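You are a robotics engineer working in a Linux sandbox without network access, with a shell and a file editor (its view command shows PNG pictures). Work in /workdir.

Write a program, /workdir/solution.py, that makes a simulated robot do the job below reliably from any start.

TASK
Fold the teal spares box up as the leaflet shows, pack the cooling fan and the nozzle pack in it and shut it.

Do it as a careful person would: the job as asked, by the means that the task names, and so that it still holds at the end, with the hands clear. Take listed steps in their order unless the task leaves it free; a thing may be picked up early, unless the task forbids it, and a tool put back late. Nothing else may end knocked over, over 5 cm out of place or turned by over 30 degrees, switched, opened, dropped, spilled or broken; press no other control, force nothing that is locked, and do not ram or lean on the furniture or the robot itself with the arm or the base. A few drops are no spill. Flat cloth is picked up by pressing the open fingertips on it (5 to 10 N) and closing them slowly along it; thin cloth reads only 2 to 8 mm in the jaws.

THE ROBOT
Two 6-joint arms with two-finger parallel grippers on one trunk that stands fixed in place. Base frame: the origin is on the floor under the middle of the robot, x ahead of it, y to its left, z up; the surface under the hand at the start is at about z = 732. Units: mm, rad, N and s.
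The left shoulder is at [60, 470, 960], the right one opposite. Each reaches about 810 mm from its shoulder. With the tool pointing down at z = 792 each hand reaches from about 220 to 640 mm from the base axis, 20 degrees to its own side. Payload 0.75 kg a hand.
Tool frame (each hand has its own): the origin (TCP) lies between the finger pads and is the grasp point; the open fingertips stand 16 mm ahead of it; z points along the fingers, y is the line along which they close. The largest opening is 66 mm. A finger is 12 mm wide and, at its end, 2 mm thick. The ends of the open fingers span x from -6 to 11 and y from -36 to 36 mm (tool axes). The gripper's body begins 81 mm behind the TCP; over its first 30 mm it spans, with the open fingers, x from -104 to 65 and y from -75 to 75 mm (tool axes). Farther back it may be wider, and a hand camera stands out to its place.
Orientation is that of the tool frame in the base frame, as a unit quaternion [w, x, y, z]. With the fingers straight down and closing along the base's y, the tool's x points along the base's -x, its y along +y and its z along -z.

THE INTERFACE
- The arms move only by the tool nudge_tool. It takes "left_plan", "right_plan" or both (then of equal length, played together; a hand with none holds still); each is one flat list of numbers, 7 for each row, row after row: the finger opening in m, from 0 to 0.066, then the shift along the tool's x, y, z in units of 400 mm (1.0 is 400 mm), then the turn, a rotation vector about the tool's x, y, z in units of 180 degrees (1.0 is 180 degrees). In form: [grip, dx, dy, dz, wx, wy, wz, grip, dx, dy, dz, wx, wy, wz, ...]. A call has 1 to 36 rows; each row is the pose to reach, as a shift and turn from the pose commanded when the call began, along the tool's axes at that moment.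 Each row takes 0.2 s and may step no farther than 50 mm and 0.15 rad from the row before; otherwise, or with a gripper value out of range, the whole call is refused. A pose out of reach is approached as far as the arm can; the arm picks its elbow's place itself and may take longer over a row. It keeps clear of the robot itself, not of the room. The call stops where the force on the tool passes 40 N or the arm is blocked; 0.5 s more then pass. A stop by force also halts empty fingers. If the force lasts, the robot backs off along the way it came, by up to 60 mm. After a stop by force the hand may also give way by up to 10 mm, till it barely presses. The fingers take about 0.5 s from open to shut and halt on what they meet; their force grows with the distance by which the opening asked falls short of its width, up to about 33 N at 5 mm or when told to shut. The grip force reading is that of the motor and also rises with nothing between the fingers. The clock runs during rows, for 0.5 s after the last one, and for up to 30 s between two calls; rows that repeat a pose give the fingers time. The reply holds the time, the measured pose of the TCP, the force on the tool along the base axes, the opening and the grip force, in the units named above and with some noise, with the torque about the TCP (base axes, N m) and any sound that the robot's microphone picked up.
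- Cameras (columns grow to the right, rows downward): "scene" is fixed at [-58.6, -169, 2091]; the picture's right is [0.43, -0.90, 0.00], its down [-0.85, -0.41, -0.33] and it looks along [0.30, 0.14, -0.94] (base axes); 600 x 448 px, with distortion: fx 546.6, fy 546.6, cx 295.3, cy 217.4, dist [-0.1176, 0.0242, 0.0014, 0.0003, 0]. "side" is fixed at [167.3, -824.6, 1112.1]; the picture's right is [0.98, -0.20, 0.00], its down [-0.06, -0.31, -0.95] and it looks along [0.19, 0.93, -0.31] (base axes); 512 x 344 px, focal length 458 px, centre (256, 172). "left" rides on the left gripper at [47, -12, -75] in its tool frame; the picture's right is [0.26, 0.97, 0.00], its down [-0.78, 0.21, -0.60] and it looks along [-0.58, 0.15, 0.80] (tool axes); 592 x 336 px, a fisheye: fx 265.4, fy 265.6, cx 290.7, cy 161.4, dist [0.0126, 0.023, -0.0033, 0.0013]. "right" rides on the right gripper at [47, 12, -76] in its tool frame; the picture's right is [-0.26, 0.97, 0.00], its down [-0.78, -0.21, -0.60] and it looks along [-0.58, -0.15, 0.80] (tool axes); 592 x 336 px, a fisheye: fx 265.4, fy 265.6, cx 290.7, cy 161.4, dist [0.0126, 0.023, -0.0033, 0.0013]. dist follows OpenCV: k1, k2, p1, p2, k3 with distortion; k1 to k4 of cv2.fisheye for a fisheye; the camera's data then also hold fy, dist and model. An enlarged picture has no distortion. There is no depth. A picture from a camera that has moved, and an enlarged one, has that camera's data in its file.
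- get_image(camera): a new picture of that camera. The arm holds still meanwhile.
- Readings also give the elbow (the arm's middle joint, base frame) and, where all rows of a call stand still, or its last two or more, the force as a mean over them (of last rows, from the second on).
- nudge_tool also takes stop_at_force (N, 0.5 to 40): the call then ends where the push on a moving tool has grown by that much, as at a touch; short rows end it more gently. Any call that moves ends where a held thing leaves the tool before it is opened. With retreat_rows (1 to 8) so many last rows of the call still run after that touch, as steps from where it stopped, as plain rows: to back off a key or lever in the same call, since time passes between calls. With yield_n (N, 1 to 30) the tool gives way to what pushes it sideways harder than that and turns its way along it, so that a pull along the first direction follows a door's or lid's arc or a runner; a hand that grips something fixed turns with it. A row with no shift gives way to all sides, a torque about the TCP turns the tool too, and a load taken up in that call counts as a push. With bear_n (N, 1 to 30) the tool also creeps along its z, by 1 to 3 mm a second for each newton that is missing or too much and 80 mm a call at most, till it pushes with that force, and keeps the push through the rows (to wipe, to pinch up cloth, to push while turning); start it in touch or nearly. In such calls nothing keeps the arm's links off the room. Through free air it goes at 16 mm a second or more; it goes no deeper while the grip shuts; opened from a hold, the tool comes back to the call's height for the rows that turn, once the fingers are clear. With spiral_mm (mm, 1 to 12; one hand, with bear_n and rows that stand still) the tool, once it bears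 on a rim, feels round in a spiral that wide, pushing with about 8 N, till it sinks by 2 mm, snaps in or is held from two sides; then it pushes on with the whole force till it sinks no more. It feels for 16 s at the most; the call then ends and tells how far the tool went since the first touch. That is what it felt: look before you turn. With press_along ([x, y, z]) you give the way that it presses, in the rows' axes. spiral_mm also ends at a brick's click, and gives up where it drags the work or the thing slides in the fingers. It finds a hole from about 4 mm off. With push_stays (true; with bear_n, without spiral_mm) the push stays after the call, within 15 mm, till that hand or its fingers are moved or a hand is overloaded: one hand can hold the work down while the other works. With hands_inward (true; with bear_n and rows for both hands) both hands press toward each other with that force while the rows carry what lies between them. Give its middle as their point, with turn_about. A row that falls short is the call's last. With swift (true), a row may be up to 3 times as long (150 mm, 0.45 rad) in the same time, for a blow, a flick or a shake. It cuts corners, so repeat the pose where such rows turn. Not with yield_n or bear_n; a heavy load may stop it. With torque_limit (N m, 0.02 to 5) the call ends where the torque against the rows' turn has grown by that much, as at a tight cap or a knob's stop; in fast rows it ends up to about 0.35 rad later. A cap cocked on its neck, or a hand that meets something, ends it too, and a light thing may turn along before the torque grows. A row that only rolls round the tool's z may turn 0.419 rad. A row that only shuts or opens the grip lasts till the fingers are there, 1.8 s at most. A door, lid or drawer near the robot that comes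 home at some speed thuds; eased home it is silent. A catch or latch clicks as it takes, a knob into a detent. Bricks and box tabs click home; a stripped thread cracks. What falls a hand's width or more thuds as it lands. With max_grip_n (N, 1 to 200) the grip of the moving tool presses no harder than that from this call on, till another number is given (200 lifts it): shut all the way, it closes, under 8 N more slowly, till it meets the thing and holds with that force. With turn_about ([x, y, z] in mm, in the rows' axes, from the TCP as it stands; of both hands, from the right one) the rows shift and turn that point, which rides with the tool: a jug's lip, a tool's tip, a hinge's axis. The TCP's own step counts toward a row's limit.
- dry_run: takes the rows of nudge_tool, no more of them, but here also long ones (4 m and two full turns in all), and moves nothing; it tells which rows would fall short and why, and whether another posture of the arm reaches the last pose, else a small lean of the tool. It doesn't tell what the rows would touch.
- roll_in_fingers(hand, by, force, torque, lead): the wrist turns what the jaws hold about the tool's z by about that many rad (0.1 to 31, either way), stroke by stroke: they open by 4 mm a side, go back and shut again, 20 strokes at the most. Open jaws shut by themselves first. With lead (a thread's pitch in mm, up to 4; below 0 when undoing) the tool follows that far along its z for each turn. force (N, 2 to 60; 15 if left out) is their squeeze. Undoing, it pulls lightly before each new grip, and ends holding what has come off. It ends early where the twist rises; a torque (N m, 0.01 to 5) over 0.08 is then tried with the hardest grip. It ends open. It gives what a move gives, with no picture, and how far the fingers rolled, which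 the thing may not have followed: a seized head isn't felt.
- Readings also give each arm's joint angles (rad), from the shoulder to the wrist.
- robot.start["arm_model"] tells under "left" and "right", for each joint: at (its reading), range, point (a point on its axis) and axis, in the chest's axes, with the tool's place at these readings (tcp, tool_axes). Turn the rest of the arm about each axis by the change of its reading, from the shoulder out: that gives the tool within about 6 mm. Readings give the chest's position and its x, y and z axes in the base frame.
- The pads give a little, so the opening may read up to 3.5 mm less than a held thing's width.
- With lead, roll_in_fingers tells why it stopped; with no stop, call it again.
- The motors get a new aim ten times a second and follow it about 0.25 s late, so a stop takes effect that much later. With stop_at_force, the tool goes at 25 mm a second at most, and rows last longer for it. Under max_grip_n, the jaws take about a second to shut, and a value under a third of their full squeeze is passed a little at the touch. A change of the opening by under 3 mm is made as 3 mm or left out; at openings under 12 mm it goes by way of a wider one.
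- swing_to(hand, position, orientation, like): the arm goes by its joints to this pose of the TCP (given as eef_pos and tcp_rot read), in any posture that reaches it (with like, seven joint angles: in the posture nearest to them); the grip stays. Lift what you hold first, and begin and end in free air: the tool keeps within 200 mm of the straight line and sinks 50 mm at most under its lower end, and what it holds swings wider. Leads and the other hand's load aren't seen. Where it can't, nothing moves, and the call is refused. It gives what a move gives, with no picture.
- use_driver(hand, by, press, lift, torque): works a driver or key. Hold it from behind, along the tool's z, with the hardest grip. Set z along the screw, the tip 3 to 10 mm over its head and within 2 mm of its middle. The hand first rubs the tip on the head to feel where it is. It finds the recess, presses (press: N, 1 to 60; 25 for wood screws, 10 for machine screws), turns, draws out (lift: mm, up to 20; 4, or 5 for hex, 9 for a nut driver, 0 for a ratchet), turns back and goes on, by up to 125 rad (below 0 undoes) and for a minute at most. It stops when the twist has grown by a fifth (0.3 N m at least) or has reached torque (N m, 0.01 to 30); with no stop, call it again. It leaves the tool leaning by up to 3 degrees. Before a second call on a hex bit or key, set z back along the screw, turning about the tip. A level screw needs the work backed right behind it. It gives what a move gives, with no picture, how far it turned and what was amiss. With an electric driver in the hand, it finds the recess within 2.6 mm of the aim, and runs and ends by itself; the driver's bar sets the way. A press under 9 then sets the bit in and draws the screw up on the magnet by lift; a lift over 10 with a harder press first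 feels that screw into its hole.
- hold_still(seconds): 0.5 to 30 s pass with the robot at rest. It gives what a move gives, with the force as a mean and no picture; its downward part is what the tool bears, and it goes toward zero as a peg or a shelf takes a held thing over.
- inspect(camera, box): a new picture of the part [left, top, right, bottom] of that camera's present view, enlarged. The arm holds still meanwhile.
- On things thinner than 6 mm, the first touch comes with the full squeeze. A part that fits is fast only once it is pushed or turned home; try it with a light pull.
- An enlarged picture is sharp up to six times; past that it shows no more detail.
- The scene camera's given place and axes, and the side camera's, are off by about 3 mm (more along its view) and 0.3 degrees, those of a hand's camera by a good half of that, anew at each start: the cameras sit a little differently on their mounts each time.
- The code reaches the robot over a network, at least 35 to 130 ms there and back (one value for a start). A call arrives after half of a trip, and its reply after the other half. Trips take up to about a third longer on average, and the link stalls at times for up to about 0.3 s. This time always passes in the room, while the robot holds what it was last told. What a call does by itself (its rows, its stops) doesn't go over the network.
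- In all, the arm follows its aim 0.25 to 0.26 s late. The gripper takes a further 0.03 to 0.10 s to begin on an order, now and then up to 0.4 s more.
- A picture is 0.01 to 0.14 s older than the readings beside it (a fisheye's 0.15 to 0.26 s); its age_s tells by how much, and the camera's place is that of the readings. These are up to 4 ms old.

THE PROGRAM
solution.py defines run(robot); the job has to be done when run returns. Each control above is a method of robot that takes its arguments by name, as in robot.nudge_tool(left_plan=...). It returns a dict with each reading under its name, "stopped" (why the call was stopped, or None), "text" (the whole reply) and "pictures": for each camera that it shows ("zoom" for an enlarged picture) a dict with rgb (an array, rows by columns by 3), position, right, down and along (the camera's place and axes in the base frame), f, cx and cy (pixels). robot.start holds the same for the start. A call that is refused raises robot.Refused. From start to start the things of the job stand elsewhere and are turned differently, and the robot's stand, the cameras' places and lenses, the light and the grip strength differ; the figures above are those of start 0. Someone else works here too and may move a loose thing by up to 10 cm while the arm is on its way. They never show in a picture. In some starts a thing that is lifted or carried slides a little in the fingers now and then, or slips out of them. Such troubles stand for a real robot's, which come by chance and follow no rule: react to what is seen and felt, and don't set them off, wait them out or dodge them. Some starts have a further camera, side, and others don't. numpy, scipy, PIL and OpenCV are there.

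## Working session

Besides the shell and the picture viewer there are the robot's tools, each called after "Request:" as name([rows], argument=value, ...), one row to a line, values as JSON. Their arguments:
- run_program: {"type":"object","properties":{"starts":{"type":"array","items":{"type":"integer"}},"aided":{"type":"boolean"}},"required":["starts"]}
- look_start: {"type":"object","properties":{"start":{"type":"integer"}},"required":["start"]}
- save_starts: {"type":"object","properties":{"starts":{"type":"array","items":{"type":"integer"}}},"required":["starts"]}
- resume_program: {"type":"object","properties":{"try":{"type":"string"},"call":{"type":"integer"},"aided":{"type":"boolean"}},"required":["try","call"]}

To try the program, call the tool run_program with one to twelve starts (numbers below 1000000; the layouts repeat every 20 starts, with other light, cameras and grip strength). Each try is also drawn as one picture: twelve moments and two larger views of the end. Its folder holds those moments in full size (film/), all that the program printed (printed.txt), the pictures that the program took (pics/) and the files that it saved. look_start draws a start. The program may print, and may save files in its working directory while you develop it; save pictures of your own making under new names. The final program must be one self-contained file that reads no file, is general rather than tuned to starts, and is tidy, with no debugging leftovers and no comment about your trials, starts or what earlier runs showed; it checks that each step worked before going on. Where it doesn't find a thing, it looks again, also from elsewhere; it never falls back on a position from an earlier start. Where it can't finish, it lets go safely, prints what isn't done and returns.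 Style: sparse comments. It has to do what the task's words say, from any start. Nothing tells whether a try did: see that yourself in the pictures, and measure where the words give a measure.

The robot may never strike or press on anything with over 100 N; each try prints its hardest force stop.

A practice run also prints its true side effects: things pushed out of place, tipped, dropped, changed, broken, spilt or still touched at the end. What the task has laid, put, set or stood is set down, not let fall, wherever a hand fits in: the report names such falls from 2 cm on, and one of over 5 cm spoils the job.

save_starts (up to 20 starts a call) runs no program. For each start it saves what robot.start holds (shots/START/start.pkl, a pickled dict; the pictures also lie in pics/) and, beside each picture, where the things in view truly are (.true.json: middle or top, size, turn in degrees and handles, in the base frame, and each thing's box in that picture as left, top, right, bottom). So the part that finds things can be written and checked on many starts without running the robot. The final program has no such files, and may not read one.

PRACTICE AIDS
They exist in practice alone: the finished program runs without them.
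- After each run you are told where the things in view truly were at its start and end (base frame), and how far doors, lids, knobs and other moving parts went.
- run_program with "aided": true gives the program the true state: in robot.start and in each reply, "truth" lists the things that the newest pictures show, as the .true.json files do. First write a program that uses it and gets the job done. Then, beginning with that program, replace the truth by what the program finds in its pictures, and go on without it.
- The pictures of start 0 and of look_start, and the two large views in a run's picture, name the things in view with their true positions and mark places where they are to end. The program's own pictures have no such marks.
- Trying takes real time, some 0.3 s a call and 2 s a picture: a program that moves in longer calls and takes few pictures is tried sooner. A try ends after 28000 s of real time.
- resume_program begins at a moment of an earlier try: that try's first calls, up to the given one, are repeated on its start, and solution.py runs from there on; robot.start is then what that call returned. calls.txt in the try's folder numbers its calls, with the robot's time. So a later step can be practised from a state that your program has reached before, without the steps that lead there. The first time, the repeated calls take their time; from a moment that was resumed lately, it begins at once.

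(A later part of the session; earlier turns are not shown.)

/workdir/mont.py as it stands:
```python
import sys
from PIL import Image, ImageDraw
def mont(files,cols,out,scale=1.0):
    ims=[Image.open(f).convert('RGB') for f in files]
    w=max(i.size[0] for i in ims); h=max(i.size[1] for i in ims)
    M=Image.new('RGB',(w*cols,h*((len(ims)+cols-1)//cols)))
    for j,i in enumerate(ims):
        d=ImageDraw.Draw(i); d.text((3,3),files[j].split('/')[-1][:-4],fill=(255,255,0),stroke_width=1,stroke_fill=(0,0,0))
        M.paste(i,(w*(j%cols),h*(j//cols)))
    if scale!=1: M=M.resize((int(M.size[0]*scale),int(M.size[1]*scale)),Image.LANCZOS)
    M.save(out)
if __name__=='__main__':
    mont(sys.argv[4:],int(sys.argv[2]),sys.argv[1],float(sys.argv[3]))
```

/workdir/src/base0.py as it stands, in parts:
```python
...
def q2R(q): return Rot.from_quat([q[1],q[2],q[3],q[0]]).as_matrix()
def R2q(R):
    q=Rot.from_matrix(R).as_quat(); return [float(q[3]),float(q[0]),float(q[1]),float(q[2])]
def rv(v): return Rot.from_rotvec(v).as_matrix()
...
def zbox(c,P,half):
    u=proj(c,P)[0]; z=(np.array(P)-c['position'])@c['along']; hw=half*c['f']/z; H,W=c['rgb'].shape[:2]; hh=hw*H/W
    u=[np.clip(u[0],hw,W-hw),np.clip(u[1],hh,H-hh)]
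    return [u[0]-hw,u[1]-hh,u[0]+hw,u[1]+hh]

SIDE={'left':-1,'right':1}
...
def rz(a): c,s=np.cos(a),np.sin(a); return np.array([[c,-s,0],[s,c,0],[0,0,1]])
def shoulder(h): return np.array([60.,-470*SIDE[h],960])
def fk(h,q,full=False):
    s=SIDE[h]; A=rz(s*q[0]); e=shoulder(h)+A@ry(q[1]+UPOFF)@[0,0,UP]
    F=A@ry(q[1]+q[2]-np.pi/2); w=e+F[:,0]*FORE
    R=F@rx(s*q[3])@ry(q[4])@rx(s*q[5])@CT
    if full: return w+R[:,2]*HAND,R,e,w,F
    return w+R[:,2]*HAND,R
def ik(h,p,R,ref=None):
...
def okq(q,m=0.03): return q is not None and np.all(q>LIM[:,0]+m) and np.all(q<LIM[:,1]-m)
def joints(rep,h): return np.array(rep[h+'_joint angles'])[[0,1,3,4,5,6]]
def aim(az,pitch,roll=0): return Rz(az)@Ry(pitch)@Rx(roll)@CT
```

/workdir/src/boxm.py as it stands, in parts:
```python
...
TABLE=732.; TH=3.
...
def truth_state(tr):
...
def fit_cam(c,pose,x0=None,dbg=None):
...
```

```bash
cd /workdir; cat > src/ctl.py <<'EOF'
from boxm import *
from scipy.optimize import least_squares
FRIC=np.radians([0.13,1.2,0.36,0.1,0.12,0.2])
TIP=np.array([2.5,0,16.])
def sag(h,q):
    p,R,e,w,_=fk(h,q,True); sh=shoulder(h); a=rz(SIDE[h]*q[0])[:,0]
    m=[(0.8,sh+(e-sh)*0.68),(1.1,e+(w-e)*0.55),(1.1,w+R[:,2]*80)]
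    return np.radians([0,0.135*9.81e-3*sum(k*(c-sh)@a for k,c in m),0.07*9.81e-3*sum(k*(c-e)@a for k,c in m[1:]),0,0,0])
class Unreachable(Exception): pass
class Arm:
    def __init__(s,h,rep):
        s.h=h; s.off=np.zeros(6); s.mount=np.zeros(6); s.grip=66.; s.sgn=np.zeros(6); s.read(rep); s.cp,s.cR=s.rp,s.rR; s.goal=s.q
    def read(s,rep):
        h=s.h
        if h+'_eef_pos' not in rep: return
        s.rq=joints(rep,h); s.rp=np.array(rep[h+'_eef_pos']); s.rR=q2R(rep[h+'_tcp_rot'])
        s.force=np.array(rep[h+'_force']); s.width=rep[h+'_width']; s.update()
    def update(s):
        s.q=s.rq+s.off; p,s.R=fk(s.h,s.q); s.p=p+s.rp-fk(s.h,s.rq)[0]; s.tip=s.p+s.R@TIP
    def aimed(s):
        p,R=fk(s.h,s.goal); return p+R@TIP,R
class Rig:
    def __init__(s,robot):
        s.r=robot; s.rep=robot.start; s.a={h:Arm(h,s.rep) for h in SIDE}; s.L=s.a['left']; s.R=s.a['right']; s.n=0; s.truth=s.rep.get('truth')
    def take(s,rep):
        s.rep=rep; s.n+=1; s.truth=rep.get('truth',s.truth)
        for a in s.a.values(): a.read(rep)
        return rep
    def swing(s,a,tip,R):
        p=np.array(tip)-R@TIP; q=ik(a.h,p,R)-a.off; a.cp,a.cR=fk(a.h,q)
        s.take(s.r.swing_to(hand=a.h,position=a.cp.tolist(),orientation=R2q(a.cR),like=np.insert(q,2,0).tolist())); a.goal=a.q
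    def sample(s,a,way,speed,turn):
        p0,R0=a.aimed(); g0=a.grip; out=[]
        for w in way:
            p1=p0 if w[0] is None else np.array(w[0],float); R1=R0 if w[1] is None else w[1]; g1=w[2] if len(w)>2 else g0
            r=Rot.from_matrix(R0.T@R1).as_rotvec(); T=max(np.linalg.norm(p1-p0)/speed,np.degrees(np.linalg.norm(r))/turn,abs(g1-g0)/100,1e-3)
            out.append((T,p0,p1,R0,r,g0,g1)); p0,R0,g0=p1,R1,g1
        return out
    def move(s,plans,speed=100.,turn=30.,hold=1,**kw):
        seg={a:s.sample(a,w,speed,turn) for a,w in plans.items()}
        m=max(len(v) for v in seg.values()); T=np.zeros(m)
        for v in seg.values(): T[:len(v)]=np.maximum(T[:len(v)],[x[0] for x in v])
        n=int(np.ceil(T.sum()/0.2)); cum=np.r_[0,np.cumsum(T)]; tr={}
        for a,v in seg.items():
            q=a.goal; sg=a.sgn.copy(); edge=a.q.copy(); L=[]
            for t in np.r_[np.arange(1,n+1)/n,np.ones(hold)]*cum[-1]:
                k=min(np.searchsorted(cum,t-1e-9)-1,m-1); f=(t-cum[k])/T[k]
                if k>=len(v): k,f=len(v)-1,1.
                _,p0,p1,R0,r,g0,g1=v[k]; R=R0@rv(r*f); q2=ik(a.h,p0+(p1-p0)*f-R@TIP,R,q)
                if q2 is None or not okq(q2-a.off,0.02): raise Unreachable(f'{a.h} {p0+(p1-p0)*f} {q2}')
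                q=q2; d=q-edge; mv=np.abs(d)>0.0012; sg=np.where(mv,np.sign(d),sg); edge=np.where(mv,q,edge)
                L.append((q,sg,g0+(g1-g0)*f))
            tr[a]=L
        k=0
        while k<n+hold:
            rows={a:[] for a in tr}; prev={a:(a.cp,a.cR) for a in tr}; cnt=0; done={}
            while k<n+hold and cnt<34:
                tg={a:fk(a.h,L[k][0]-a.off-sag(a.h,L[k][0])+FRIC*L[k][1]) for a,L in tr.items()}
                sub=int(max(np.ceil(max(np.linalg.norm(tg[a][0]-prev[a][0])/48,np.linalg.norm(Rot.from_matrix(prev[a][1].T@tg[a][1]).as_rotvec())/0.145,1e-6)) for a in tr))
                if cnt+sub>36: break
                for a in tr:
                    r=Rot.from_matrix(prev[a][1].T@tg[a][1]).as_rotvec()
                    for f in np.arange(1,sub+1)/sub:
                        p=prev[a][0]+(tg[a][0]-prev[a][0])*f; R=prev[a][1]@rv(r*f)
                        rows[a]+=[tr[a][k][2]/1000,*(a.cR.T@(p-a.cp)/400),*(Rot.from_matrix(a.cR.T@R).as_rotvec()/np.pi)]
                    prev[a]=tg[a]; done[a]=tr[a][k]
                cnt+=sub; k+=1
            rep=s.take(s.r.nudge_tool(**{a.h+'_plan':[float(x) for x in v] for a,v in rows.items()},**kw))
            for a in tr: (a.cp,a.cR),(a.goal,a.sgn,a.grip)=prev[a],done[a]
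            note=[l for l in rep['text'].split('\n') if not l.startswith(('left_','right_','clock','chest','left joints','right joints','stops so'))]
            if note: print('NOTE',s.n,note)
            if rep['stopped']:
                print('STOP',s.n,rep['stopped'])
                for a in tr: a.cp,a.cR,a.goal=a.rp,a.rR,a.q
                return False
        return True
    def go(s,a,*way,**kw): return s.move({a:way},**kw)
    def pic(s,cam,name=None):
        rep=s.take(s.r.get_image(camera=cam)); p=rep['pictures'][cam]
        if name: s.keep(p,name)
        return p
    def zoom(s,cam,P,half,name=None):
        rep=s.take(s.r.inspect(camera=cam,box=[int(x) for x in zbox(s.cams[cam],P,half)])); p=rep['pictures']['zoom']
        if name: s.keep(p,name)
        return p
    def keep(s,p,name):
        Image.fromarray(p['rgb']).save(name+'.png'); pickle.dump((p,{h:(a.q,a.width,a.mount,a.off) for h,a in s.a.items()},s.truth),open(name+'.pkl','wb'))
    def save(s,name,**extra):
        pickle.dump((s.n,{h:a.__dict__ for h,a in s.a.items()},s.cams,extra),open(name+'.st','wb')); print('SAVED',name,s.n)
    def load(s,path):
        s.n,d,s.cams,extra=pickle.load(open('/workdir/runs/'+path+'.st','rb'))
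        for h in d: s.a[h].__dict__.update(d[h]); s.a[h].read(s.rep)
        return extra
    def err(s,a):
        p,R=a.aimed(); return a.tip-p
def calibrate(rig,a,pose):
    sg=SIDE[a.h]; c=np.array([pose[0],pose[1],TABLE]); D=[]
    for d,az,pi,ro in [((-30,-60,130),50,75,0),((-20,-90,100),50,80,70),((20,40,110),55,55,40),((10,-30,80),85,55,-20),((-40,-60,100),55,80,-70),((40,-60,100),25,55,-40)]:
        rig.go(a,(c+np.array(d)*[1,sg,1],aim(az*sg,pi,ro*sg)),speed=180,turn=40,hold=3)
        p=rig.pic(a.h); x,n,e=fit_cam(p,pose); print(a.h,'track',rig.err(a),n,round(e,2))
        D.append((a.rq,a.rR,rv(x[3:])@(a.rp-p['position'])+p['position']+x[:3]-a.rp,x[3:]))
    def res(x):
        o=[]
        for q,R,d,r in D:
            p0,R0=fk(a.h,q); p1,R1=fk(a.h,q+np.radians(x[:6]))
            o+=list(p1-p0+R@x[6:9]-d)+list(3*np.degrees(Rot.from_matrix(R1@R0.T).as_rotvec()+R@np.radians(x[9:])-r))
        return np.r_[o,x[:6]/4,x[6:9]/3,x[9:]/0.4]
    r=least_squares(res,np.zeros(12),loss='soft_l1'); print(a.h,r.x,'rms',np.sqrt((r.fun[:-12]**2).mean()))
    a.goal=a.goal+np.radians(r.x[:6])-a.off; a.off=np.radians(r.x[:6]); a.mount=r.x[6:]; a.update()
EOF
cat > solution.py <<'EOF'
import sys; sys.path.insert(0,'/workdir/src')
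from ctl import *
def run(robot):
    g=Rig(robot); g.cams=robot.start['pictures']
    pose,_=truth_state(robot.start['truth']); print(pose)
    for a in (g.L,g.R): g.swing(a,[330,-330*SIDE[a.h],920],aim(30*SIDE[a.h],85))
    for a in (g.L,g.R):
        calibrate(g,a,pose); g.go(a,([330,-250*SIDE[a.h],900],aim(40*SIDE[a.h],75)),speed=180)
        print(g.err(a))
    g.save('cal',pose=pose)
EOF
```

```text
(no output)
```

Request:
run_program(starts=[12], aided=true)

```text
start 12: the program ran to its end; ended at 44 s after 28 calls; force stops 0; side effects: none; picture: runs/006_start12/film.png
truly, at the start (base frame, mm): teal spares box middle [383.0, 12.0, 733.0], turned 166.0 degrees; cooling fan middle [305.0, 317.0, 742.0], turned -106.0 degrees; teal spares box inside top [382.0, 11.0, 735.0], turned 166.0 degrees; nozzle pack middle [529.0, -314.0, 741.0], turned -128.0 degrees; teal spares box right front ear middle [297.0, 135.0, 733.0], turned to -0.0 degrees (shut 90.0, open 0.0); teal spares box front wall middle [407.0, 108.0, 733.0], turned to -0.0 degrees (shut 90.0, open 0.0); teal spares box wall top middle [414.0, 137.0, 733.0], turned to -0.0 degrees (shut 90.0, open 0.0); teal spares box back wall middle [358.0, -83.0, 733.0], turned to -0.0 degrees (shut 90.0, open 0.0); teal spares box inner wall middle [421.0, 165.0, 733.0], turned to -0.0 degrees (shut 90.0, open 0.0); teal spares box lid middle [336.0, -173.0, 733.0], turned to -0.0 degrees (shut 90.0, open 0.0); teal spares box right side middle [273.0, 40.0, 733.0], turned to -0.0 degrees (shut 90.0, open 0.0); teal spares box right back ear middle [249.0, -54.0, 733.0], turned to 0.0 degrees (shut 90.0, open 0.0); teal spares box right lid wing middle [236.0, -151.0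, 733.0], turned to 0.0 degrees (shut 90.0, open 0.0); teal spares box left back ear middle [468.0, -110.0, 733.0], turned to 0.0 degrees (shut 90.0, open 0.0); teal spares box left lid wing middle [434.0, -201.0, 733.0], turned to 0.0 degrees (shut 90.0, open 0.0); teal spares box lid flap middle [314.0, -259.0, 733.0], turned to 0.0 degrees (shut 90.0, open 0.0)
truly, at the end (base frame, mm): teal spares box middle [383.0, 12.0, 733.0], turned 166.0 degrees; cooling fan middle [305.0, 317.0, 742.0], turned -106.0 degrees; teal spares box inside top [382.0, 11.0, 735.0], turned 166.0 degrees; nozzle pack middle [529.0, -314.0, 741.0], turned -128.0 degrees; teal spares box lid flap middle [314.0, -259.0, 733.0], turned to 0.0 degrees (shut 90.0, open 0.0); teal spares box lid middle [336.0, -173.0, 733.0], turned to -0.0 degrees (shut 90.0, open 0.0); teal spares box left lid wing middle [434.0, -201.0, 733.0], turned to 0.0 degrees (shut 90.0, open 0.0); teal spares box right front ear middle [297.0, 135.0, 733.0], turned to -0.0 degrees (shut 90.0, open 0.0); teal spares box inner wall middle [421.0, 165.0, 733.0], turned to -0.0 degrees (shut 90.0, open 0.0); teal spares box right lid wing middle [236.0, -151.0, 733.0], turned to 0.0 degrees (shut 90.0, open 0.0); teal spares box wall top middle [414.0, 137.0, 733.0], turned to -0.0 degrees (shut 90.0, open 0.0); teal spares box front wall middle [407.0, 108.0, 733.0], turned to -0.0 degrees (shut 90.0, open 0.0); teal spares box back wall middle [358.0, -83.0, 733.0], turned to -0.0 degrees (shut 90.0, open 0.0); stepper driver middle [390.0, -455.0, 752.0], turned -90.0 degrees; teal spares box left back ear middle [468.0, -110.0, 733.0], turned to 0.0 degrees (shut 90.0, open 0.0); teal spares box right back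 ear middle [249.0, -54.0, 733.0], turned to 0.0 degrees (shut 90.0, open 0.0)
truly, parts that move: teal spares box right front ear turns from 90 (shut) to 0 (open) degrees: -0 at the start, -0 to -0 on the way, -0 at the end; teal spares box front wall turns from 90 (shut) to 0 (open) degrees: -0 at the start, -0 to -0 on the way, -0 at the end; teal spares box wall top turns from 90 (shut) to 0 (open) degrees: -0 at the start, -0 to -0 on the way, -0 at the end; teal spares box back wall turns from 90 (shut) to 0 (open) degrees: -0 at the start, -0 to -0 on the way, -0 at the end; teal spares box inner wall turns from 90 (shut) to 0 (open) degrees: -0 at the start, -0 to -0 on the way, -0 at the end; teal spares box lid turns from 90 (shut) to 0 (open) degrees: -0 at the start, -0 to -0 on the way, -0 at the end; teal spares box right side turns from 90 (shut) to 0 (open) degrees: -0 at the start, -0 to -0 on the way, -0 at the end; teal spares box right back ear turns from 90 (shut) to 0 (open) degrees: 0 at the start, 0 to 0 on the way, 0 at the end
[382.6  12.5 165.8]
left track [ 0.2  2.  -0. ] 236 0.12
left track [ 0.   1.5 -1.9] 170 0.12
left track [-1.2  0.  -0. ] 166 0.11
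left track [-0.6 -0.3 -1.3] 237 0.08
left track [ 0.4  0.  -0.5] 244 0.1
left track [-0.3  1.2 -0.6] 103 0.08
left [-0.1  1.  -1.3 -1.5  2.2 -2.8  3.1 -1.1 -2.3  0.   0.3  0. ] rms 1.1187924961193612
[ 0.5 -0.3  0.9]
right track [ 0.4 -1.4 -0.8] 215 0.09
right track [-1.  -0.6 -0.3] 192 0.09
right track [-2.2 -1.3 -2.4] 125 0.07
right track [-1.4 -0.7 -0.6] 185 0.07
right track [-0.3 -0.6 -2.1] 202 0.1
right track [ 0.1 -0.1 -2.2] 105 0.06
right [-0.9 -0.6  1.   2.7 -1.  -0.9  0.8  0.9 -1.8 -0.1 -0.2 -0. ] rms 0.4066046664517872
[ 1.2 -0.6  2.4]
SAVED cal 28
```

```bash
cd /workdir; cat >> src/ctl.py <<'EOF'
class Box:
    def __init__(s,pose): s.c=np.array([pose[0],pose[1],TABLE]); s.yaw=pose[2]; s.M=Rz(pose[2])
    def P(s,u,v,z): return s.c+s.M@[u,v,z]
def at(P,R,pt): return np.asarray(P)-R@(np.asarray(pt,float)-TIP)
def tell(g,tag=''):
    pose,ang=truth_state(g.truth); T={t['name']:t for t in g.truth}
    print(tag,'n',g.n,'pose',pose,'tilt',T.get('teal spares box',{}).get('tilt'),{k:round(v) for k,v in ang.items() if abs(v)>0.6},'L',g.err(g.L),g.L.force,'R',g.err(g.R),g.R.force)
EOF
cat > solution.py <<'EOF'
import sys; sys.path.insert(0,'/workdir/src')
from ctl import *
def run(robot):
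    g=Rig(robot); B=Box(g.load('006_start12/cal')['pose']); L,R=g.L,g.R
    RL=aim(-70,55)
    g.go(L,(at(B.P(-20,-55,30),RL,(7.5,0,16)),RL,0),speed=150)
    g.go(L,(at(B.P(-20,-55,-4),RL,(7.5,0,16)),RL,0),speed=40); tell(g,'hold')
    R0=Rot.from_rotvec(B.M@[0,np.radians(-20),0]).as_matrix()@aim(B.yaw-90,60)
    print(R0[:,1]@B.M[:,0],R0[:,2]@B.M)
    sy=-np.sign(R0[:,1]@B.M[:,0]); pt=(7.5,sy*33,16)
    g.go(R,(at(B.P(-150,30,25),R0,pt),R0,66),speed=150)
    g.go(R,(at(B.P(-150,30,-1),R0,pt),R0,66),speed=40)
    g.zoom('scene',B.P(-113,0,0),100,'z0'); tell(g,'down'); print(B.M.T@(R.p+R.R@pt-B.c))
    g.pic('right','h0')
    for u,z in [(-140,-1),(-134,0),(-130,3),(-130,7),(-128,12),(-125,20)]:
        g.go(R,(at(B.P(u,30,z),R0,pt),R0,66),speed=20); tell(g,f'{u} {z}'); print(B.M.T@(R.p+R.R@pt-B.c))
    g.zoom('side',B.P(-113,0,20),100,'z1'); g.pic('right','h1'); tell(g)
    g.save('lift',pose=[*B.c[:2],B.yaw])
EOF
```

```text
(no output)
```

Request:
resume_program(try="006_start12", call=28, aided=true)

```text
start 12: the program ran to its end; ended at 61 s after 14 calls; force stops 0; side effects: spares box is still touched; picture: runs/007_start12/film.png
truly, at the start (base frame, mm): teal spares box middle [383.0, 12.0, 733.0], turned 166.0 degrees; cooling fan middle [305.0, 317.0, 742.0], turned -106.0 degrees; teal spares box inside top [382.0, 11.0, 735.0], turned 166.0 degrees; nozzle pack middle [529.0, -314.0, 741.0], turned -128.0 degrees; teal spares box right front ear middle [297.0, 135.0, 733.0], turned to -0.0 degrees (shut 90.0, open 0.0); teal spares box front wall middle [407.0, 108.0, 733.0], turned to -0.0 degrees (shut 90.0, open 0.0); teal spares box wall top middle [414.0, 137.0, 733.0], turned to -0.0 degrees (shut 90.0, open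 0.0); teal spares box back wall middle [358.0, -83.0, 733.0], turned to -0.0 degrees (shut 90.0, open 0.0); teal spares box inner wall middle [421.0, 165.0, 733.0], turned to -0.0 degrees (shut 90.0, open 0.0); teal spares box lid middle [336.0, -173.0, 733.0], turned to -0.0 degrees (shut 90.0, open 0.0); teal spares box right side middle [273.0, 40.0, 733.0], turned to -0.0 degrees (shut 90.0, open 0.0); teal spares box right back ear middle [249.0, -54.0, 733.0], turned to 0.0 degrees (shut 90.0, open 0.0); teal spares box right lid wing middle [236.0, -151.0, 733.0], turned to 0.0 degrees (shut 90.0, open 0.0); teal spares box left back ear middle [468.0, -110.0, 733.0], turned to 0.0 degrees (shut 90.0, open 0.0); teal spares box left lid wing middle [434.0, -201.0, 733.0], turned to 0.0 degrees (shut 90.0, open 0.0); teal spares box lid flap middle [314.0, -259.0, 733.0], turned to 0.0 degrees (shut 90.0, open 0.0)
truly, at the end (base frame, mm): teal spares box middle [383.0, 9.0, 733.0], turned 163.0 degrees; cooling fan middle [305.0, 317.0, 742.0], turned -106.0 degrees; teal spares box inside top [382.0, 8.0, 735.0], turned 163.0 degrees; nozzle pack middle [529.0, -314.0, 741.0], turned -128.0 degrees; teal spares box front wall middle [411.0, 103.0, 734.0], turned to 0.0 degrees (shut 90.0, open 0.0); teal spares box left side middle [491.0, -23.0, 734.0], turned to 0.7 degrees (shut 90.0, open 0.0); teal spares box wall top middle [419.0, 132.0, 734.0], turned to -0.0 degrees (shut 90.0, open 0.0); teal spares box left back ear middle [463.0, -117.0, 734.0], turned to 0.0 degrees (shut 90.0, open 0.0); teal spares box inner wall middle [428.0, 160.0, 734.0], turned to -0.0 degrees (shut 90.0, open 0.0); teal spares box left front ear middle [519.0, 70.0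, 734.0], turned to 0.0 degrees (shut 90.0, open 0.0); teal spares box back wall middle [354.0, -85.0, 733.0], turned to 0.0 degrees (shut 90.0, open 0.0); teal spares box right front ear middle [302.0, 135.0, 734.0], turned to 0.0 degrees (shut 90.0, open 0.0); teal spares box right side middle [274.0, 42.0, 734.0], turned to 0.0 degrees (shut 90.0, open 0.0); teal spares box left lid wing middle [424.0, -206.0, 734.0], turned to 0.0 degrees (shut 90.0, open 0.0); teal spares box lid middle [328.0, -174.0, 734.0], turned to -0.0 degrees (shut 90.0, open 0.0); teal spares box right back ear middle [246.0, -52.0, 734.0], turned to 0.0 degrees (shut 90.0, open 0.0)
truly, parts that move: teal spares box right front ear turns from 90 (shut) to 0 (open) degrees: -0 at the start, -0 to -0 on the way, 0 at the end; teal spares box front wall turns from 90 (shut) to 0 (open) degrees: -0 at the start, -0 to -0 on the way, 0 at the end; teal spares box wall top turns from 90 (shut) to 0 (open) degrees: -0 at the start, -0 to -0 on the way, -0 at the end; teal spares box back wall turns from 90 (shut) to 0 (open) degrees: -0 at the start, -0 to -0 on the way, 0 at the end; teal spares box inner wall turns from 90 (shut) to 0 (open) degrees: -0 at the start, -0 to -0 on the way, -0 at the end; teal spares box lid turns from 90 (shut) to 0 (open) degrees: -0 at the start, -0 to -0 on the way, -0 at the end; teal spares box right side turns from 90 (shut) to 0 (open) degrees: -0 at the start, -0 to -0 on the way, 0 at the end; teal spares box right back ear turns from 90 (shut) to 0 (open) degrees: 0 at the start, 0 to 0 on the way, 0 at the end
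hold n 30 pose [384.6  10.  165.5] tilt 0 {} L [ 0.7 -2.5  6.9] [-4.6  5.3  9.6] R [ 0.3 -1.   2.5] [ 2.5  1.8 -1.2]
0.939692620785908 [ 0.3 -0.5 -0.8]
down n 33 pose [385.1   9.4 165.5] tilt 0 {} L [ 1.5 -3.4  6.7] [-3.5  3.8  8.8] R [1.1 0.1 2.7] [-2.5 -2.6  3.8]
[-151.2   29.4    1.9]
-140 -1 n 35 pose [385.2   9.  165.4] tilt 0 {} L [ 1.7 -3.6  6.6] [-3.7  4.7  8.6] R [ 5.2 -2.6  2.5] [ 9.2  3.1 -0.2]
[-145.8   31.2    1.8]
-134 0 n 36 pose [384.9   9.  165.1] tilt 0 {} L [ 1.6 -3.9  6.6] [-3.4  3.7  8.9] R [ 7.  -4.3  1.4] [10.1  2.7 -2.5]
[-142.1   32.6    1.8]
-130 3 n 37 pose [383.2   9.1 163.9] tilt 0 {} L [ 1.2 -4.3  6.6] [-5.7  4.5 10.4] R [ 8.  -7.7 -1.3] [12.2  2.8 -3.5]
[-139.8   35.8    2.1]
-130 7 n 38 pose [382.9   9.3 163.6] tilt 0 {'lside': 2} L [ 1.1 -4.5  6.6] [-4.9  4.2 10.6] R [ 7.3 -8.2 -3.6] [11.   1.2 -3. ]
[-139.2   36.6    3.8]
-128 12 n 39 pose [382.5   9.2 163.3] tilt 0 {'lside': 1} L [ 1.1 -4.7  6.6] [-3.7  3.7  9.8] R [ 0.2 -1.2 -3.5] [ 5.7  4.8 -3.2]
[-128.6   31.1    8.7]
-125 20 n 40 pose [382.5   9.2 163.3] tilt 0 {'lside': 1} L [ 1.1 -4.7  6.6] [-4.1  2.9  9.7] R [ 0.7 -1.8 -2.8] [ 6.3  4.4 -2.8]
[-126.2   31.6   17.4]
 n 42 pose [382.5   9.2 163.3] tilt 0 {'lside': 1} L [ 1.1 -4.7  6.6] [-4.1  2.9  9.7] R [ 0.7 -1.8 -2.8] [ 6.3  4.4 -2.8]
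SAVED lift 42
```

```bash
cd /workdir/runs/007_start12; python3 ../../mont.py ../../v/a.png 2 1.3 z0.png z1.png h0.png h1.png
```

```text
(no output)
```

View /workdir/v/a.png

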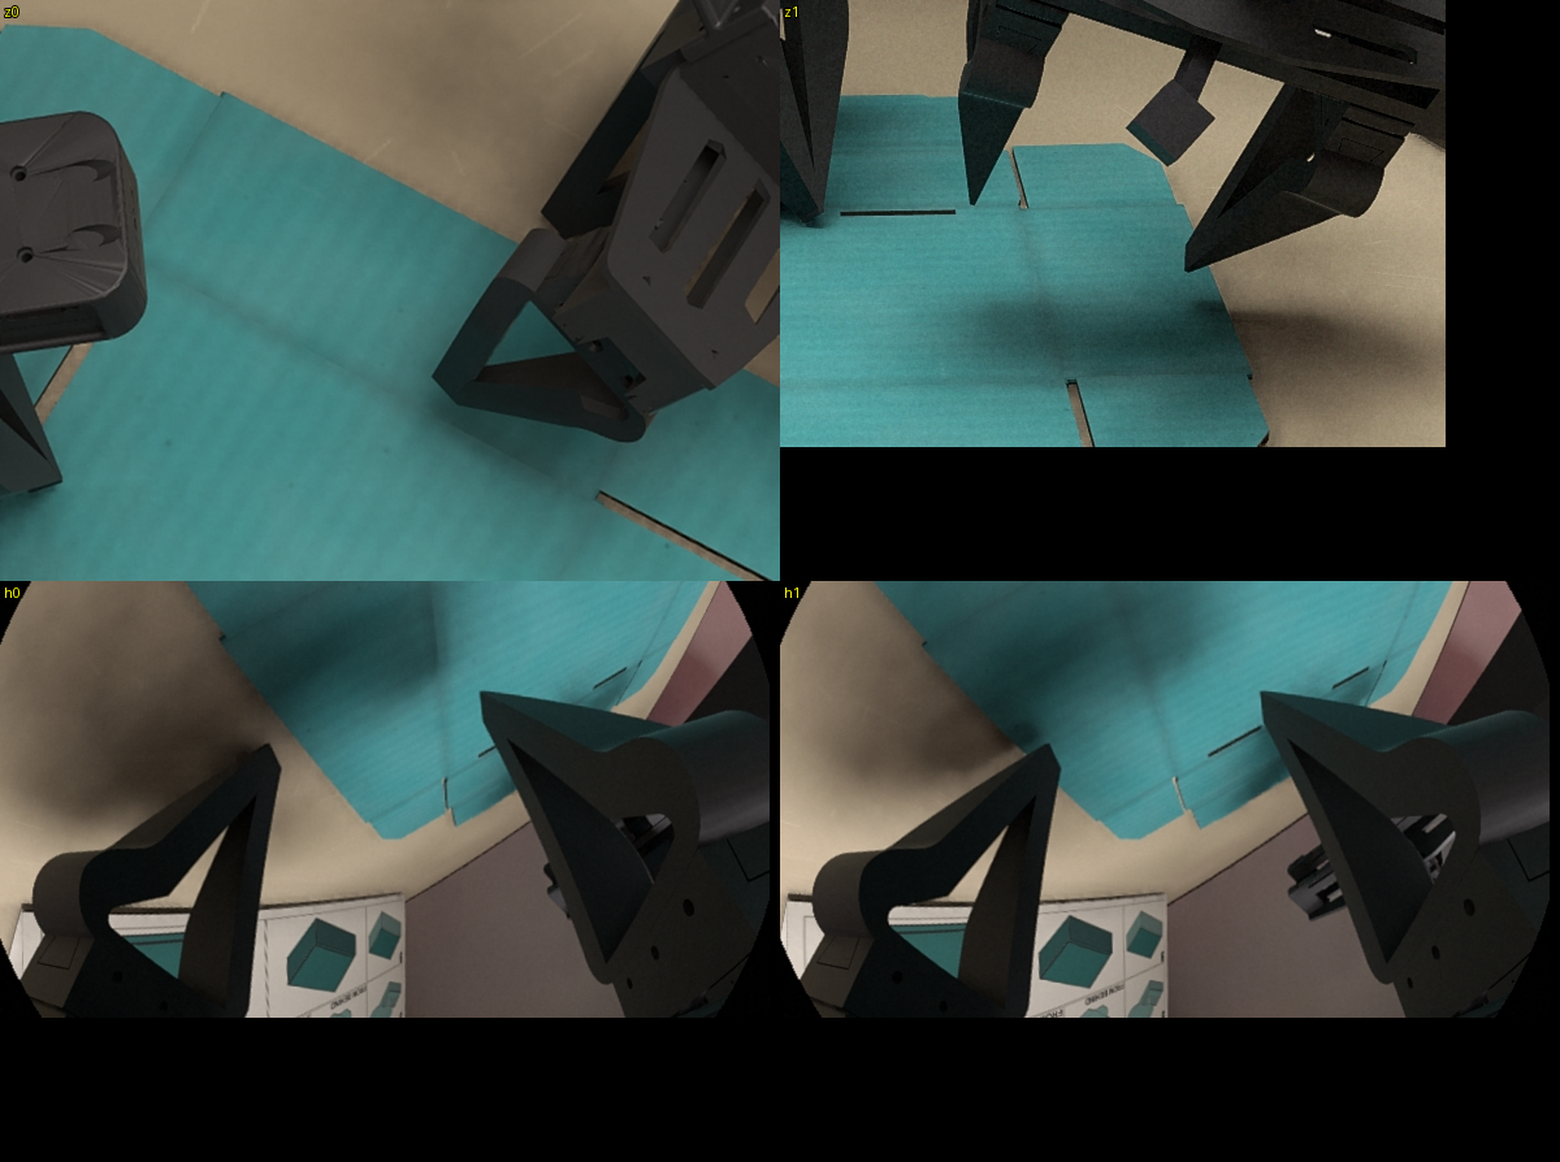

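```bash
cd /workdir; cat > solution.py <<'EOF'
import sys; sys.path.insert(0,'/workdir/src')
from ctl import *
def run(robot):
    g=Rig(robot); B=Box(g.load('006_start12/cal')['pose']); L,R=g.L,g.R
    RL=aim(B.yaw+90+25,55)
    g.go(L,(at(B.P(10,0,30),RL,(7.5,0,16)),RL,60),speed=150)
    g.go(L,(at(B.P(10,0,6),RL,(7.5,0,16)),RL,60),speed=40,hold=2); tell(g,'over')
    g.go(L,(at(B.P(10,0,-8),RL,(7.5,0,16)),RL,60),speed=20); tell(g,'hold')
    R0=Rot.from_rotvec(B.M@[0,np.radians(-20),0]).as_matrix()@aim(B.yaw-90,60)
    sy=-np.sign(R0[:,1]@B.M[:,0]); pt=(7.5,sy*33,16)
    g.go(R,(at(B.P(-146,10,25),R0,pt),R0,66),speed=150)
    g.go(R,(at(B.P(-146,10,0),R0,pt),R0,66),speed=40)
    g.zoom('scene',B.P(-113,0,0),100,'z0'); tell(g,'down'); print(B.M.T@(R.p+R.R@pt-B.c))
    for u,z in [(-136,1),(-130,1),(-130,4),(-130,7),(-128,12),(-126,17),(-123,24)]:
        g.go(R,(at(B.P(u,10,z),R0,pt),R0,66),speed=20); tell(g,f'{u} {z}'); print(B.M.T@(R.p+R.R@pt-B.c))
    g.zoom('side',B.P(-113,0,20),100,'z1'); g.pic('right','h1'); tell(g)
    g.save('lift',pose=[*B.c[:2],B.yaw])
EOF
```

```text
(no output)
```

Request:
resume_program(try="006_start12", call=28, aided=true)

```text
start 12: the program ran to its end; ended at 64 s after 15 calls; force stops 0; side effects: spares box is still touched; picture: runs/008_start12/film.png
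truly, at the start (base frame, mm): teal spares box middle [383.0, 12.0, 733.0], turned 166.0 degrees; cooling fan middle [305.0, 317.0, 742.0], turned -106.0 degrees; teal spares box inside top [382.0, 11.0, 735.0], turned 166.0 degrees; nozzle pack middle [529.0, -314.0, 741.0], turned -128.0 degrees; teal spares box right front ear middle [297.0, 135.0, 733.0], turned to -0.0 degrees (shut 90.0, open 0.0); teal spares box front wall middle [407.0, 108.0, 733.0], turned to -0.0 degrees (shut 90.0, open 0.0); teal spares box wall top middle [414.0, 137.0, 733.0], turned to -0.0 degrees (shut 90.0, open 0.0); teal spares box back wall middle [358.0, -83.0, 733.0], turned to -0.0 degrees (shut 90.0, open 0.0); teal spares box inner wall middle [421.0, 165.0, 733.0], turned to -0.0 degrees (shut 90.0, open 0.0); teal spares box lid middle [336.0, -173.0, 733.0], turned to -0.0 degrees (shut 90.0, open 0.0); teal spares box right side middle [273.0, 40.0, 733.0], turned to -0.0 degrees (shut 90.0, open 0.0); teal spares box right back ear middle [249.0, -54.0, 733.0], turned to 0.0 degrees (shut 90.0, open 0.0); teal spares box right lid wing middle [236.0, -151.0, 733.0], turned to 0.0 degrees (shut 90.0, open 0.0); teal spares box left back ear middle [468.0, -110.0, 733.0], turned to 0.0 degrees (shut 90.0, open 0.0); teal spares box left lid wing middle [434.0, -201.0, 733.0], turned to 0.0 degrees (shut 90.0, open 0.0); teal spares box lid flap middle [314.0, -259.0, 733.0], turned to 0.0 degrees (shut 90.0, open 0.0)
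truly, at the end (base frame, mm): teal spares box middle [385.0, 6.0, 733.0], turned 165.0 degrees; cooling fan middle [305.0, 317.0, 742.0], turned -106.0 degrees; teal spares box inside top [385.0, 5.0, 735.0], turned 165.0 degrees; nozzle pack middle [529.0, -314.0, 741.0], turned -128.0 degrees; teal spares box left side middle [494.0, -23.0, 733.0], turned to 0.0 degrees (shut 90.0, open 0.0); teal spares box front wall middle [410.0, 101.0, 734.0], turned to 0.0 degrees (shut 90.0, open 0.0); teal spares box right side middle [276.0, 35.0, 733.0], turned to 0.0 degrees (shut 90.0, open 0.0); teal spares box left back ear middle [470.0, -117.0, 734.0], turned to 0.0 degrees (shut 90.0, open 0.0); teal spares box back wall middle [360.0, -89.0, 733.0], turned to 0.0 degrees (shut 90.0, open 0.0); teal spares box left front ear middle [519.0, 72.0, 734.0], turned to 0.0 degrees (shut 90.0, open 0.0); teal spares box wall top middle [418.0, 130.0, 734.0], turned to -0.0 degrees (shut 90.0, open 0.0); teal spares box right front ear middle [300.0, 129.0, 734.0], turned to 0.0 degrees (shut 90.0, open 0.0); teal spares box right back ear middle [251.0, -59.0, 734.0], turned to 0.0 degrees (shut 90.0, open 0.0); teal spares box inner wall middle [425.0, 159.0, 734.0], turned to -0.0 degrees (shut 90.0, open 0.0); teal spares box left lid wing middle [434.0, -208.0, 734.0], turned to 0.0 degrees (shut 90.0, open 0.0); teal spares box lid middle [336.0, -179.0, 734.0], turned to -0.0 degrees (shut 90.0, open 0.0)
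truly, parts that move: teal spares box right front ear turns from 90 (shut) to 0 (open) degrees: -0 at the start, -0 to -0 on the way, 0 at the end; teal spares box front wall turns from 90 (shut) to 0 (open) degrees: -0 at the start, -0 to -0 on the way, 0 at the end; teal spares box wall top turns from 90 (shut) to 0 (open) degrees: -0 at the start, -0 to -0 on the way, -0 at the end; teal spares box back wall turns from 90 (shut) to 0 (open) degrees: -0 at the start, -0 to -0 on the way, 0 at the end; teal spares box inner wall turns from 90 (shut) to 0 (open) degrees: -0 at the start, -0 to -0 on the way, -0 at the end; teal spares box lid turns from 90 (shut) to 0 (open) degrees: -0 at the start, -0 to -0 on the way, -0 at the end; teal spares box right side turns from 90 (shut) to 0 (open) degrees: -0 at the start, -0 to -0 on the way, 0 at the end; teal spares box right back ear turns from 90 (shut) to 0 (open) degrees: 0 at the start, 0 to 0 on the way, 0 at the end
over n 30 pose [382.6  12.5 165.8] tilt 0 {} L [-2.4 -0.2 -0.3] [-2.3  3.2  2. ] R [ 0.3 -1.1  2.5] [ 1.6  1.4 -1.2]
hold n 31 pose [385.9   8.8 166.1] tilt 0 {} L [ 1.6 -4.6 10.8] [-4.2  5.7 13.8] R [ 0.2 -1.2  2.5] [ 2.   2.1 -2.1]
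down n 34 pose [386.1   8.2 166.1] tilt 0 {} L [ 1.9 -5.3 10.5] [-5.   5.1 12.6] R [ 1.6 -0.7  2.5] [-4.9 -4.3  2.2]
[-147.9   10.2    2.7]
-136 1 n 35 pose [386.1   7.9 166. ] tilt 0 {} L [ 1.9 -5.5 10.5] [-4.1  5.7 13. ] R [ 7.1 -5.6  0.4] [12.1  5.5 -2.1]
[-144.4   13.6    1.8]
-130 1 n 36 pose [385.5   7.1 165.6] tilt 0 {} L [ 1.1 -6.3 10.9] [-5.2  5.6 13.5] R [11.7 -8.4  0.6] [14.2  4.  -3.2]
[-143.6   15.7    2.1]
-130 4 n 37 pose [385.6   7.  165.6] tilt 0 {'lside': 3} L [ 1.1 -6.4 10.9] [-4.6  6.4 14. ] R [12.  -8.5 -0. ] [ 6.8 -1.6 -3.4]
[-143.9   15.7    4.5]
-130 7 n 38 pose [385.3   6.7 165.5] tilt 0 {'lside': 6} L [ 0.9 -6.6 10.9] [-5.3  6.2 14.2] R [10.9 -8.9 -0.3] [15.3  3.1 -3.8]
[-143.    16.3    7.3]
-128 12 n 39 pose [385.    6.2 165.3] tilt 0 {'lside': 10} L [ 1.  -7.  10.8] [-4.6  5.4 13.4] R [ 12.  -10.2  -1.1] [13.2  2.5 -3.7]
[-142.4   17.3   11.5]
-126 17 n 40 pose [385.    6.2 165.3] tilt 0 {} L [ 1.1 -7.1 10.7] [-4.   5.1 12.5] R [-1.  -1.8 -3. ] [ 5.1  4.  -3.1]
[-125.5   12.    14. ]
-123 24 n 41 pose [385.    6.2 165.3] tilt 0 {} L [ 1.2 -7.1 10.7] [-3.9  4.8 13.6] R [-0.4 -2.  -2.9] [ 6.7  4.8 -2.8]
[-123.1   12.    21.1]
 n 43 pose [385.    6.2 165.3] tilt 0 {} L [ 1.2 -7.1 10.7] [-3.9  4.8 13.6] R [-0.4 -2.  -2.9] [ 6.7  4.8 -2.8]
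SAVED lift 43
```

```bash
cd /workdir; python3 - <<'EOF'
s=open('src/ctl.py').read()
s=s.replace("s.force=np.array(rep[h+'_force']);","s.force=np.array(rep[h+'_force']); s.moment=np.array(rep[h+'_moment']);")
s=s.replace("            note=[","            for a in s.a.values(): LOG.append((a.h,ik(a.h,a.cp,a.cR,a.rq),a.rq,a.force,a.moment))\n            note=[")
s=s.replace("class Unreachable","LOG=[]\nclass Unreachable")
s=s.replace("print('SAVED',name,s.n)","print('SAVED',name,s.n); pickle.dump(LOG,open('log.pkl','wb'))")
open('src/ctl.py','w').write(s)
EOF
cat > solution.py <<'EOF'
import sys; sys.path.insert(0,'/workdir/src')
from ctl import *
def run(robot):
    g=Rig(robot); B=Box(g.load('006_start12/cal')['pose']); L,R=g.L,g.R
    RL=aim(B.yaw+90+25,55)
    g.go(L,(at(B.P(10,0,30),RL,(7.5,0,16)),RL,60),speed=150)
    g.go(L,(at(B.P(10,0,6),RL,(7.5,0,16)),RL,60),speed=40,hold=2)
    g.go(L,(at(B.P(10,0,-8),RL,(7.5,0,16)),RL,60),speed=20); tell(g,'hold')
    B=Box(truth_state(g.truth)[0])
    RR=lambda a: Rot.from_rotvec(B.M@[0,np.radians(a),0]).as_matrix()@aim(B.yaw-90,65)
    R0=RR(-8)
    sy=-np.sign(R0[:,1]@B.M[:,0]); pt=(7.5,sy*33,16)
    g.go(R,(at(B.P(-143,10,25),R0,pt),R0,66),speed=150)
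    g.go(R,(at(B.P(-143,10,-2),R0,pt),R0,66),speed=40)
    g.zoom('scene',B.P(-113,0,0),100,'z0'); tell(g,'down'); print(B.M.T@(R.p+R.R@pt-B.c))
    for i,a in enumerate([0,0,5,10,14,18,22,26,30,35,40]):
        r=53-(5 if i==0 else 14); u=-86.5-r*np.cos(np.radians(a))-(0 if i else 0); z=0+53*np.sin(np.radians(a))-(2 if i<2 else 0)-(53-r)*np.sin(np.radians(a))*0.3
        R0=RR(-8+a*0.8)
        g.go(R,(at(B.P(u,10,z),R0,pt),R0,66),speed=15); 
        g.zoom('side',B.P(-130,10,12),45,f's{i:02d}'); tell(g,f'{a}'); print(B.M.T@(R.p+R.R@pt-B.c))
    g.save('lift',pose=[*B.c[:2],B.yaw])
EOF
```

```text
(no output)
```

Request:
resume_program(try="006_start12", call=28, aided=true)

```text
start 12: the program ran to its end; ended at 69 s after 28 calls; force stops 0; side effects: spares box is still touched; picture: runs/009_start12/film.png
truly, at the start (base frame, mm): teal spares box middle [383.0, 12.0, 733.0], turned 166.0 degrees; cooling fan middle [305.0, 317.0, 742.0], turned -106.0 degrees; teal spares box inside top [382.0, 11.0, 735.0], turned 166.0 degrees; nozzle pack middle [529.0, -314.0, 741.0], turned -128.0 degrees; teal spares box right front ear middle [297.0, 135.0, 733.0], turned to -0.0 degrees (shut 90.0, open 0.0); teal spares box front wall middle [407.0, 108.0, 733.0], turned to -0.0 degrees (shut 90.0, open 0.0); teal spares box wall top middle [414.0, 137.0, 733.0], turned to -0.0 degrees (shut 90.0, open 0.0); teal spares box back wall middle [358.0, -83.0, 733.0], turned to -0.0 degrees (shut 90.0, open 0.0); teal spares box inner wall middle [421.0, 165.0, 733.0], turned to -0.0 degrees (shut 90.0, open 0.0); teal spares box lid middle [336.0, -173.0, 733.0], turned to -0.0 degrees (shut 90.0, open 0.0); teal spares box right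 side middle [273.0, 40.0, 733.0], turned to -0.0 degrees (shut 90.0, open 0.0); teal spares box right back ear middle [249.0, -54.0, 733.0], turned to 0.0 degrees (shut 90.0, open 0.0); teal spares box right lid wing middle [236.0, -151.0, 733.0], turned to 0.0 degrees (shut 90.0, open 0.0); teal spares box left back ear middle [468.0, -110.0, 733.0], turned to 0.0 degrees (shut 90.0, open 0.0); teal spares box left lid wing middle [434.0, -201.0, 733.0], turned to 0.0 degrees (shut 90.0, open 0.0); teal spares box lid flap middle [314.0, -259.0, 733.0], turned to 0.0 degrees (shut 90.0, open 0.0)
truly, at the end (base frame, mm): teal spares box middle [383.0, 4.0, 733.0], turned 165.0 degrees; cooling fan middle [305.0, 317.0, 742.0], turned -106.0 degrees; teal spares box inside top [383.0, 2.0, 735.0], turned 165.0 degrees; nozzle pack middle [529.0, -314.0, 741.0], turned -128.0 degrees; teal spares box left side middle [493.0, -26.0, 733.0], turned to 0.0 degrees (shut 90.0, open 0.0); teal spares box front wall middle [409.0, 99.0, 734.0], turned to 0.0 degrees (shut 90.0, open 0.0); teal spares box left back ear middle [467.0, -120.0, 733.0], turned to 0.0 degrees (shut 90.0, open 0.0); teal spares box right side middle [274.0, 34.0, 733.0], turned to 0.0 degrees (shut 90.0, open 0.0); teal spares box back wall middle [357.0, -91.0, 733.0], turned to 0.0 degrees (shut 90.0, open 0.0); teal spares box left front ear middle [518.0, 68.0, 734.0], turned to 0.0 degrees (shut 90.0, open 0.0); teal spares box wall top middle [417.0, 127.0, 734.0], turned to -0.0 degrees (shut 90.0, open 0.0); teal spares box right front ear middle [300.0, 128.0, 734.0], turned to 0.0 degrees (shut 90.0, open 0.0); teal spares box right back ear middle [249.0, -60.0, 733.0], turned to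 0.0 degrees (shut 90.0, open 0.0); teal spares box inner wall middle [425.0, 156.0, 734.0], turned to -0.0 degrees (shut 90.0, open 0.0); teal spares box left lid wing middle [430.0, -211.0, 734.0], turned to -0.0 degrees (shut 90.0, open 0.0); teal spares box lid middle [333.0, -181.0, 734.0], turned to -0.0 degrees (shut 90.0, open 0.0)
truly, parts that move: teal spares box right front ear turns from 90 (shut) to 0 (open) degrees: -0 at the start, -0 to -0 on the way, 0 at the end; teal spares box front wall turns from 90 (shut) to 0 (open) degrees: -0 at the start, -0 to -0 on the way, 0 at the end; teal spares box wall top turns from 90 (shut) to 0 (open) degrees: -0 at the start, -0 to -0 on the way, -0 at the end; teal spares box back wall turns from 90 (shut) to 0 (open) degrees: -0 at the start, -0 to -0 on the way, 0 at the end; teal spares box inner wall turns from 90 (shut) to 0 (open) degrees: -0 at the start, -0 to -0 on the way, -0 at the end; teal spares box lid turns from 90 (shut) to 0 (open) degrees: -0 at the start, -0 to -0 on the way, -0 at the end; teal spares box right side turns from 90 (shut) to 0 (open) degrees: -0 at the start, -0 to -0 on the way, 0 at the end; teal spares box right back ear turns from 90 (shut) to 0 (open) degrees: 0 at the start, 0 to 0 on the way, 0 at the end
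hold n 31 pose [385.    7.7 166. ] tilt 0 {} L [ 1.9 -4.8 10.9] [-3.8  5.9 13.9] R [ 0.2 -1.2  2.5] [ 2.   2.1 -2.1]
down n 34 pose [385.4   6.8 166. ] tilt 0 {} L [ 2.3 -5.7 10.9] [-3.9  6.5 11.9] R [ 0.6 -0.1  3.4] [-6.9 -6.6  5.5]
[-143.7   10.     1.5]
0 n 36 pose [385.5   6.7 166. ] tilt 0 {} L [ 2.3 -6.  10.9] [-3.8  6.7 13.9] R [ 5.3 -2.7  3.1] [ 9.5  5.  -2.1]
[-140.3   11.3    1.3]
0 n 38 pose [384.8   5.6 165.5] tilt 0 {} L [ 1.4 -6.6 11. ] [-5.   5.1 12.9] R [12.4 -6.6  3.1] [13.3  4.3 -2.2]
[-139.2   13.8    1.6]
5 n 40 pose [384.1   4.9 165.1] tilt 0 {'lside': 3} L [ 1.  -7.2 10.9] [-4.7  4.4 13.1] R [11.5 -8.6 -0.2] [12.1  4.  -3.1]
[-138.6   15.8    4.4]
10 n 42 pose [383.6   4.4 164.9] tilt 0 {'lside': 7} L [ 0.7 -7.5 10.9] [-4.7  5.2 13.3] R [10.9 -9.3 -0.4] [11.9  2.7 -4. ]
[-137.7   16.9    8.3]
14 n 44 pose [383.6   4.3 164.9] tilt 0 {'lside': 10} L [ 0.6 -7.6 10.9] [-4.   4.4 13.4] R [11.1 -9.8 -1.5] [12.3  4.2 -3.8]
[-137.4   17.2   10.5]
18 n 46 pose [383.4   4.1 164.7] tilt 0 {'lside': 12} L [ 0.5 -7.8 10.9] [-5.2  4.5 13.8] R [ 11.  -10.2  -2.1] [11.8  3.5 -5.6]
[-136.7   17.7   13.2]
22 n 48 pose [383.2   3.9 164.7] tilt 0 {} L [ 0.3 -7.9 10.9] [-3.2  2.9 10.6] R [ 1.2 -2.4 -1.4] [ 3.7  5.2 -3.4]
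[-124.4   11.9   17. ]
26 n 50 pose [383.2   3.9 164.7] tilt 0 {} L [ 0.4 -7.9 10.9] [-4.3  3.8 12.7] R [-0.5 -1.5 -2. ] [ 5.8  5.6 -2. ]
[-121.4   11.5   19.2]
30 n 52 pose [383.3   3.9 164.7] tilt 0 {} L [ 0.4 -8.  10.8] [-4.   4.5 13.1] R [ 0.1 -1.6 -1.6] [ 4.2  5.4 -1.8]
[-120.8   11.5   22.6]
35 n 54 pose [383.3   3.9 164.7] tilt 0 {} L [ 0.4 -8.  10.8] [-5.8  4.1 14.5] R [ 1.  -1.4 -0.7] [ 5.2  6.7 -2.2]
[-119.8   11.4   27. ]
40 n 56 pose [383.3   3.9 164.7] tilt 0 {} L [-0.1 -8.9 11.3] [-5.5  2.8 16.4] R [ 8.  -5.3  3.1] [10.5  5.8 -0.6]
[-125.4   14.8   33.8]
SAVED lift 56
```

```bash
cd /workdir/runs/009_start12; python3 ../../mont.py ../../v/a.png 3 1 s00.png s01.png s03.png s05.png s06.png s10.png; python3 - <<'EOF'
import sys; sys.path.insert(0,'/workdir/src')
from ctl import *
np.set_printoptions(precision=2)
def jac(h,q):
    p,R,e,w,Fm=fk(h,q,True); s=SIDE[h]; sh=shoulder(h); A=rz(s*q[0]); W=Fm@rx(s*q[3])
    axes=np.array([np.array([0,0,s]),A[:,1],A[:,1],s*Fm[:,0],W[:,1],s*R[:,2]]); pts=np.array([sh,sh,e,w,w,w])
    return np.cross(axes,p-pts)/1000,axes
L=pickle.load(open('log.pkl','rb'))
for h in SIDE:
    X=[];Y=[]
    for hh,qc,q,F,M in L:
        if hh!=h: continue
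        Jv,Jw=jac(h,q); X.append(qc-q+sag(h,q)); Y.append(Jv@F+Jw@M)
    X=np.array(X);Y=np.array(Y)
    for j in range(6):
        c=np.polyfit(X[:,j],Y[:,j],1); print(h,j,c,np.std(Y[:,j]-np.polyval(c,X[:,j])).round(2),np.degrees([X[:,j].min(),X[:,j].max()]))
EOF
```

```text
left 0 [-157.17    0.23] 0.32 [-0.39  0.07]
left 1 [-416.5    9.2] 0.99 [1.34 2.2 ]
left 2 [-159.61   -1.48] 0.47 [-0.89  0.03]
left 3 [-17.18  -0.1 ] 0.07 [-1.02  0.3 ]
left 4 [-51.21   0.67] 0.17 [-0.32  0.46]
left 5 [-9.75  0.11] 0.08 [-0.29  1.94]
right 0 [-180.83    0.68] 0.47 [0.12 1.54]
right 1 [-7.46 -0.19] 0.73 [-1.46  1.52]
right 2 [-235.61    0.28] 0.7 [-0.3   0.84]
right 3 [-28.72  -0.3 ] 0.19 [-1.19  0.48]
right 4 [-54.07  -1.15] 1.12 [-0.94  0.17]
right 5 [-10.98   0.11] 0.1 [-0.94  1.05]
```

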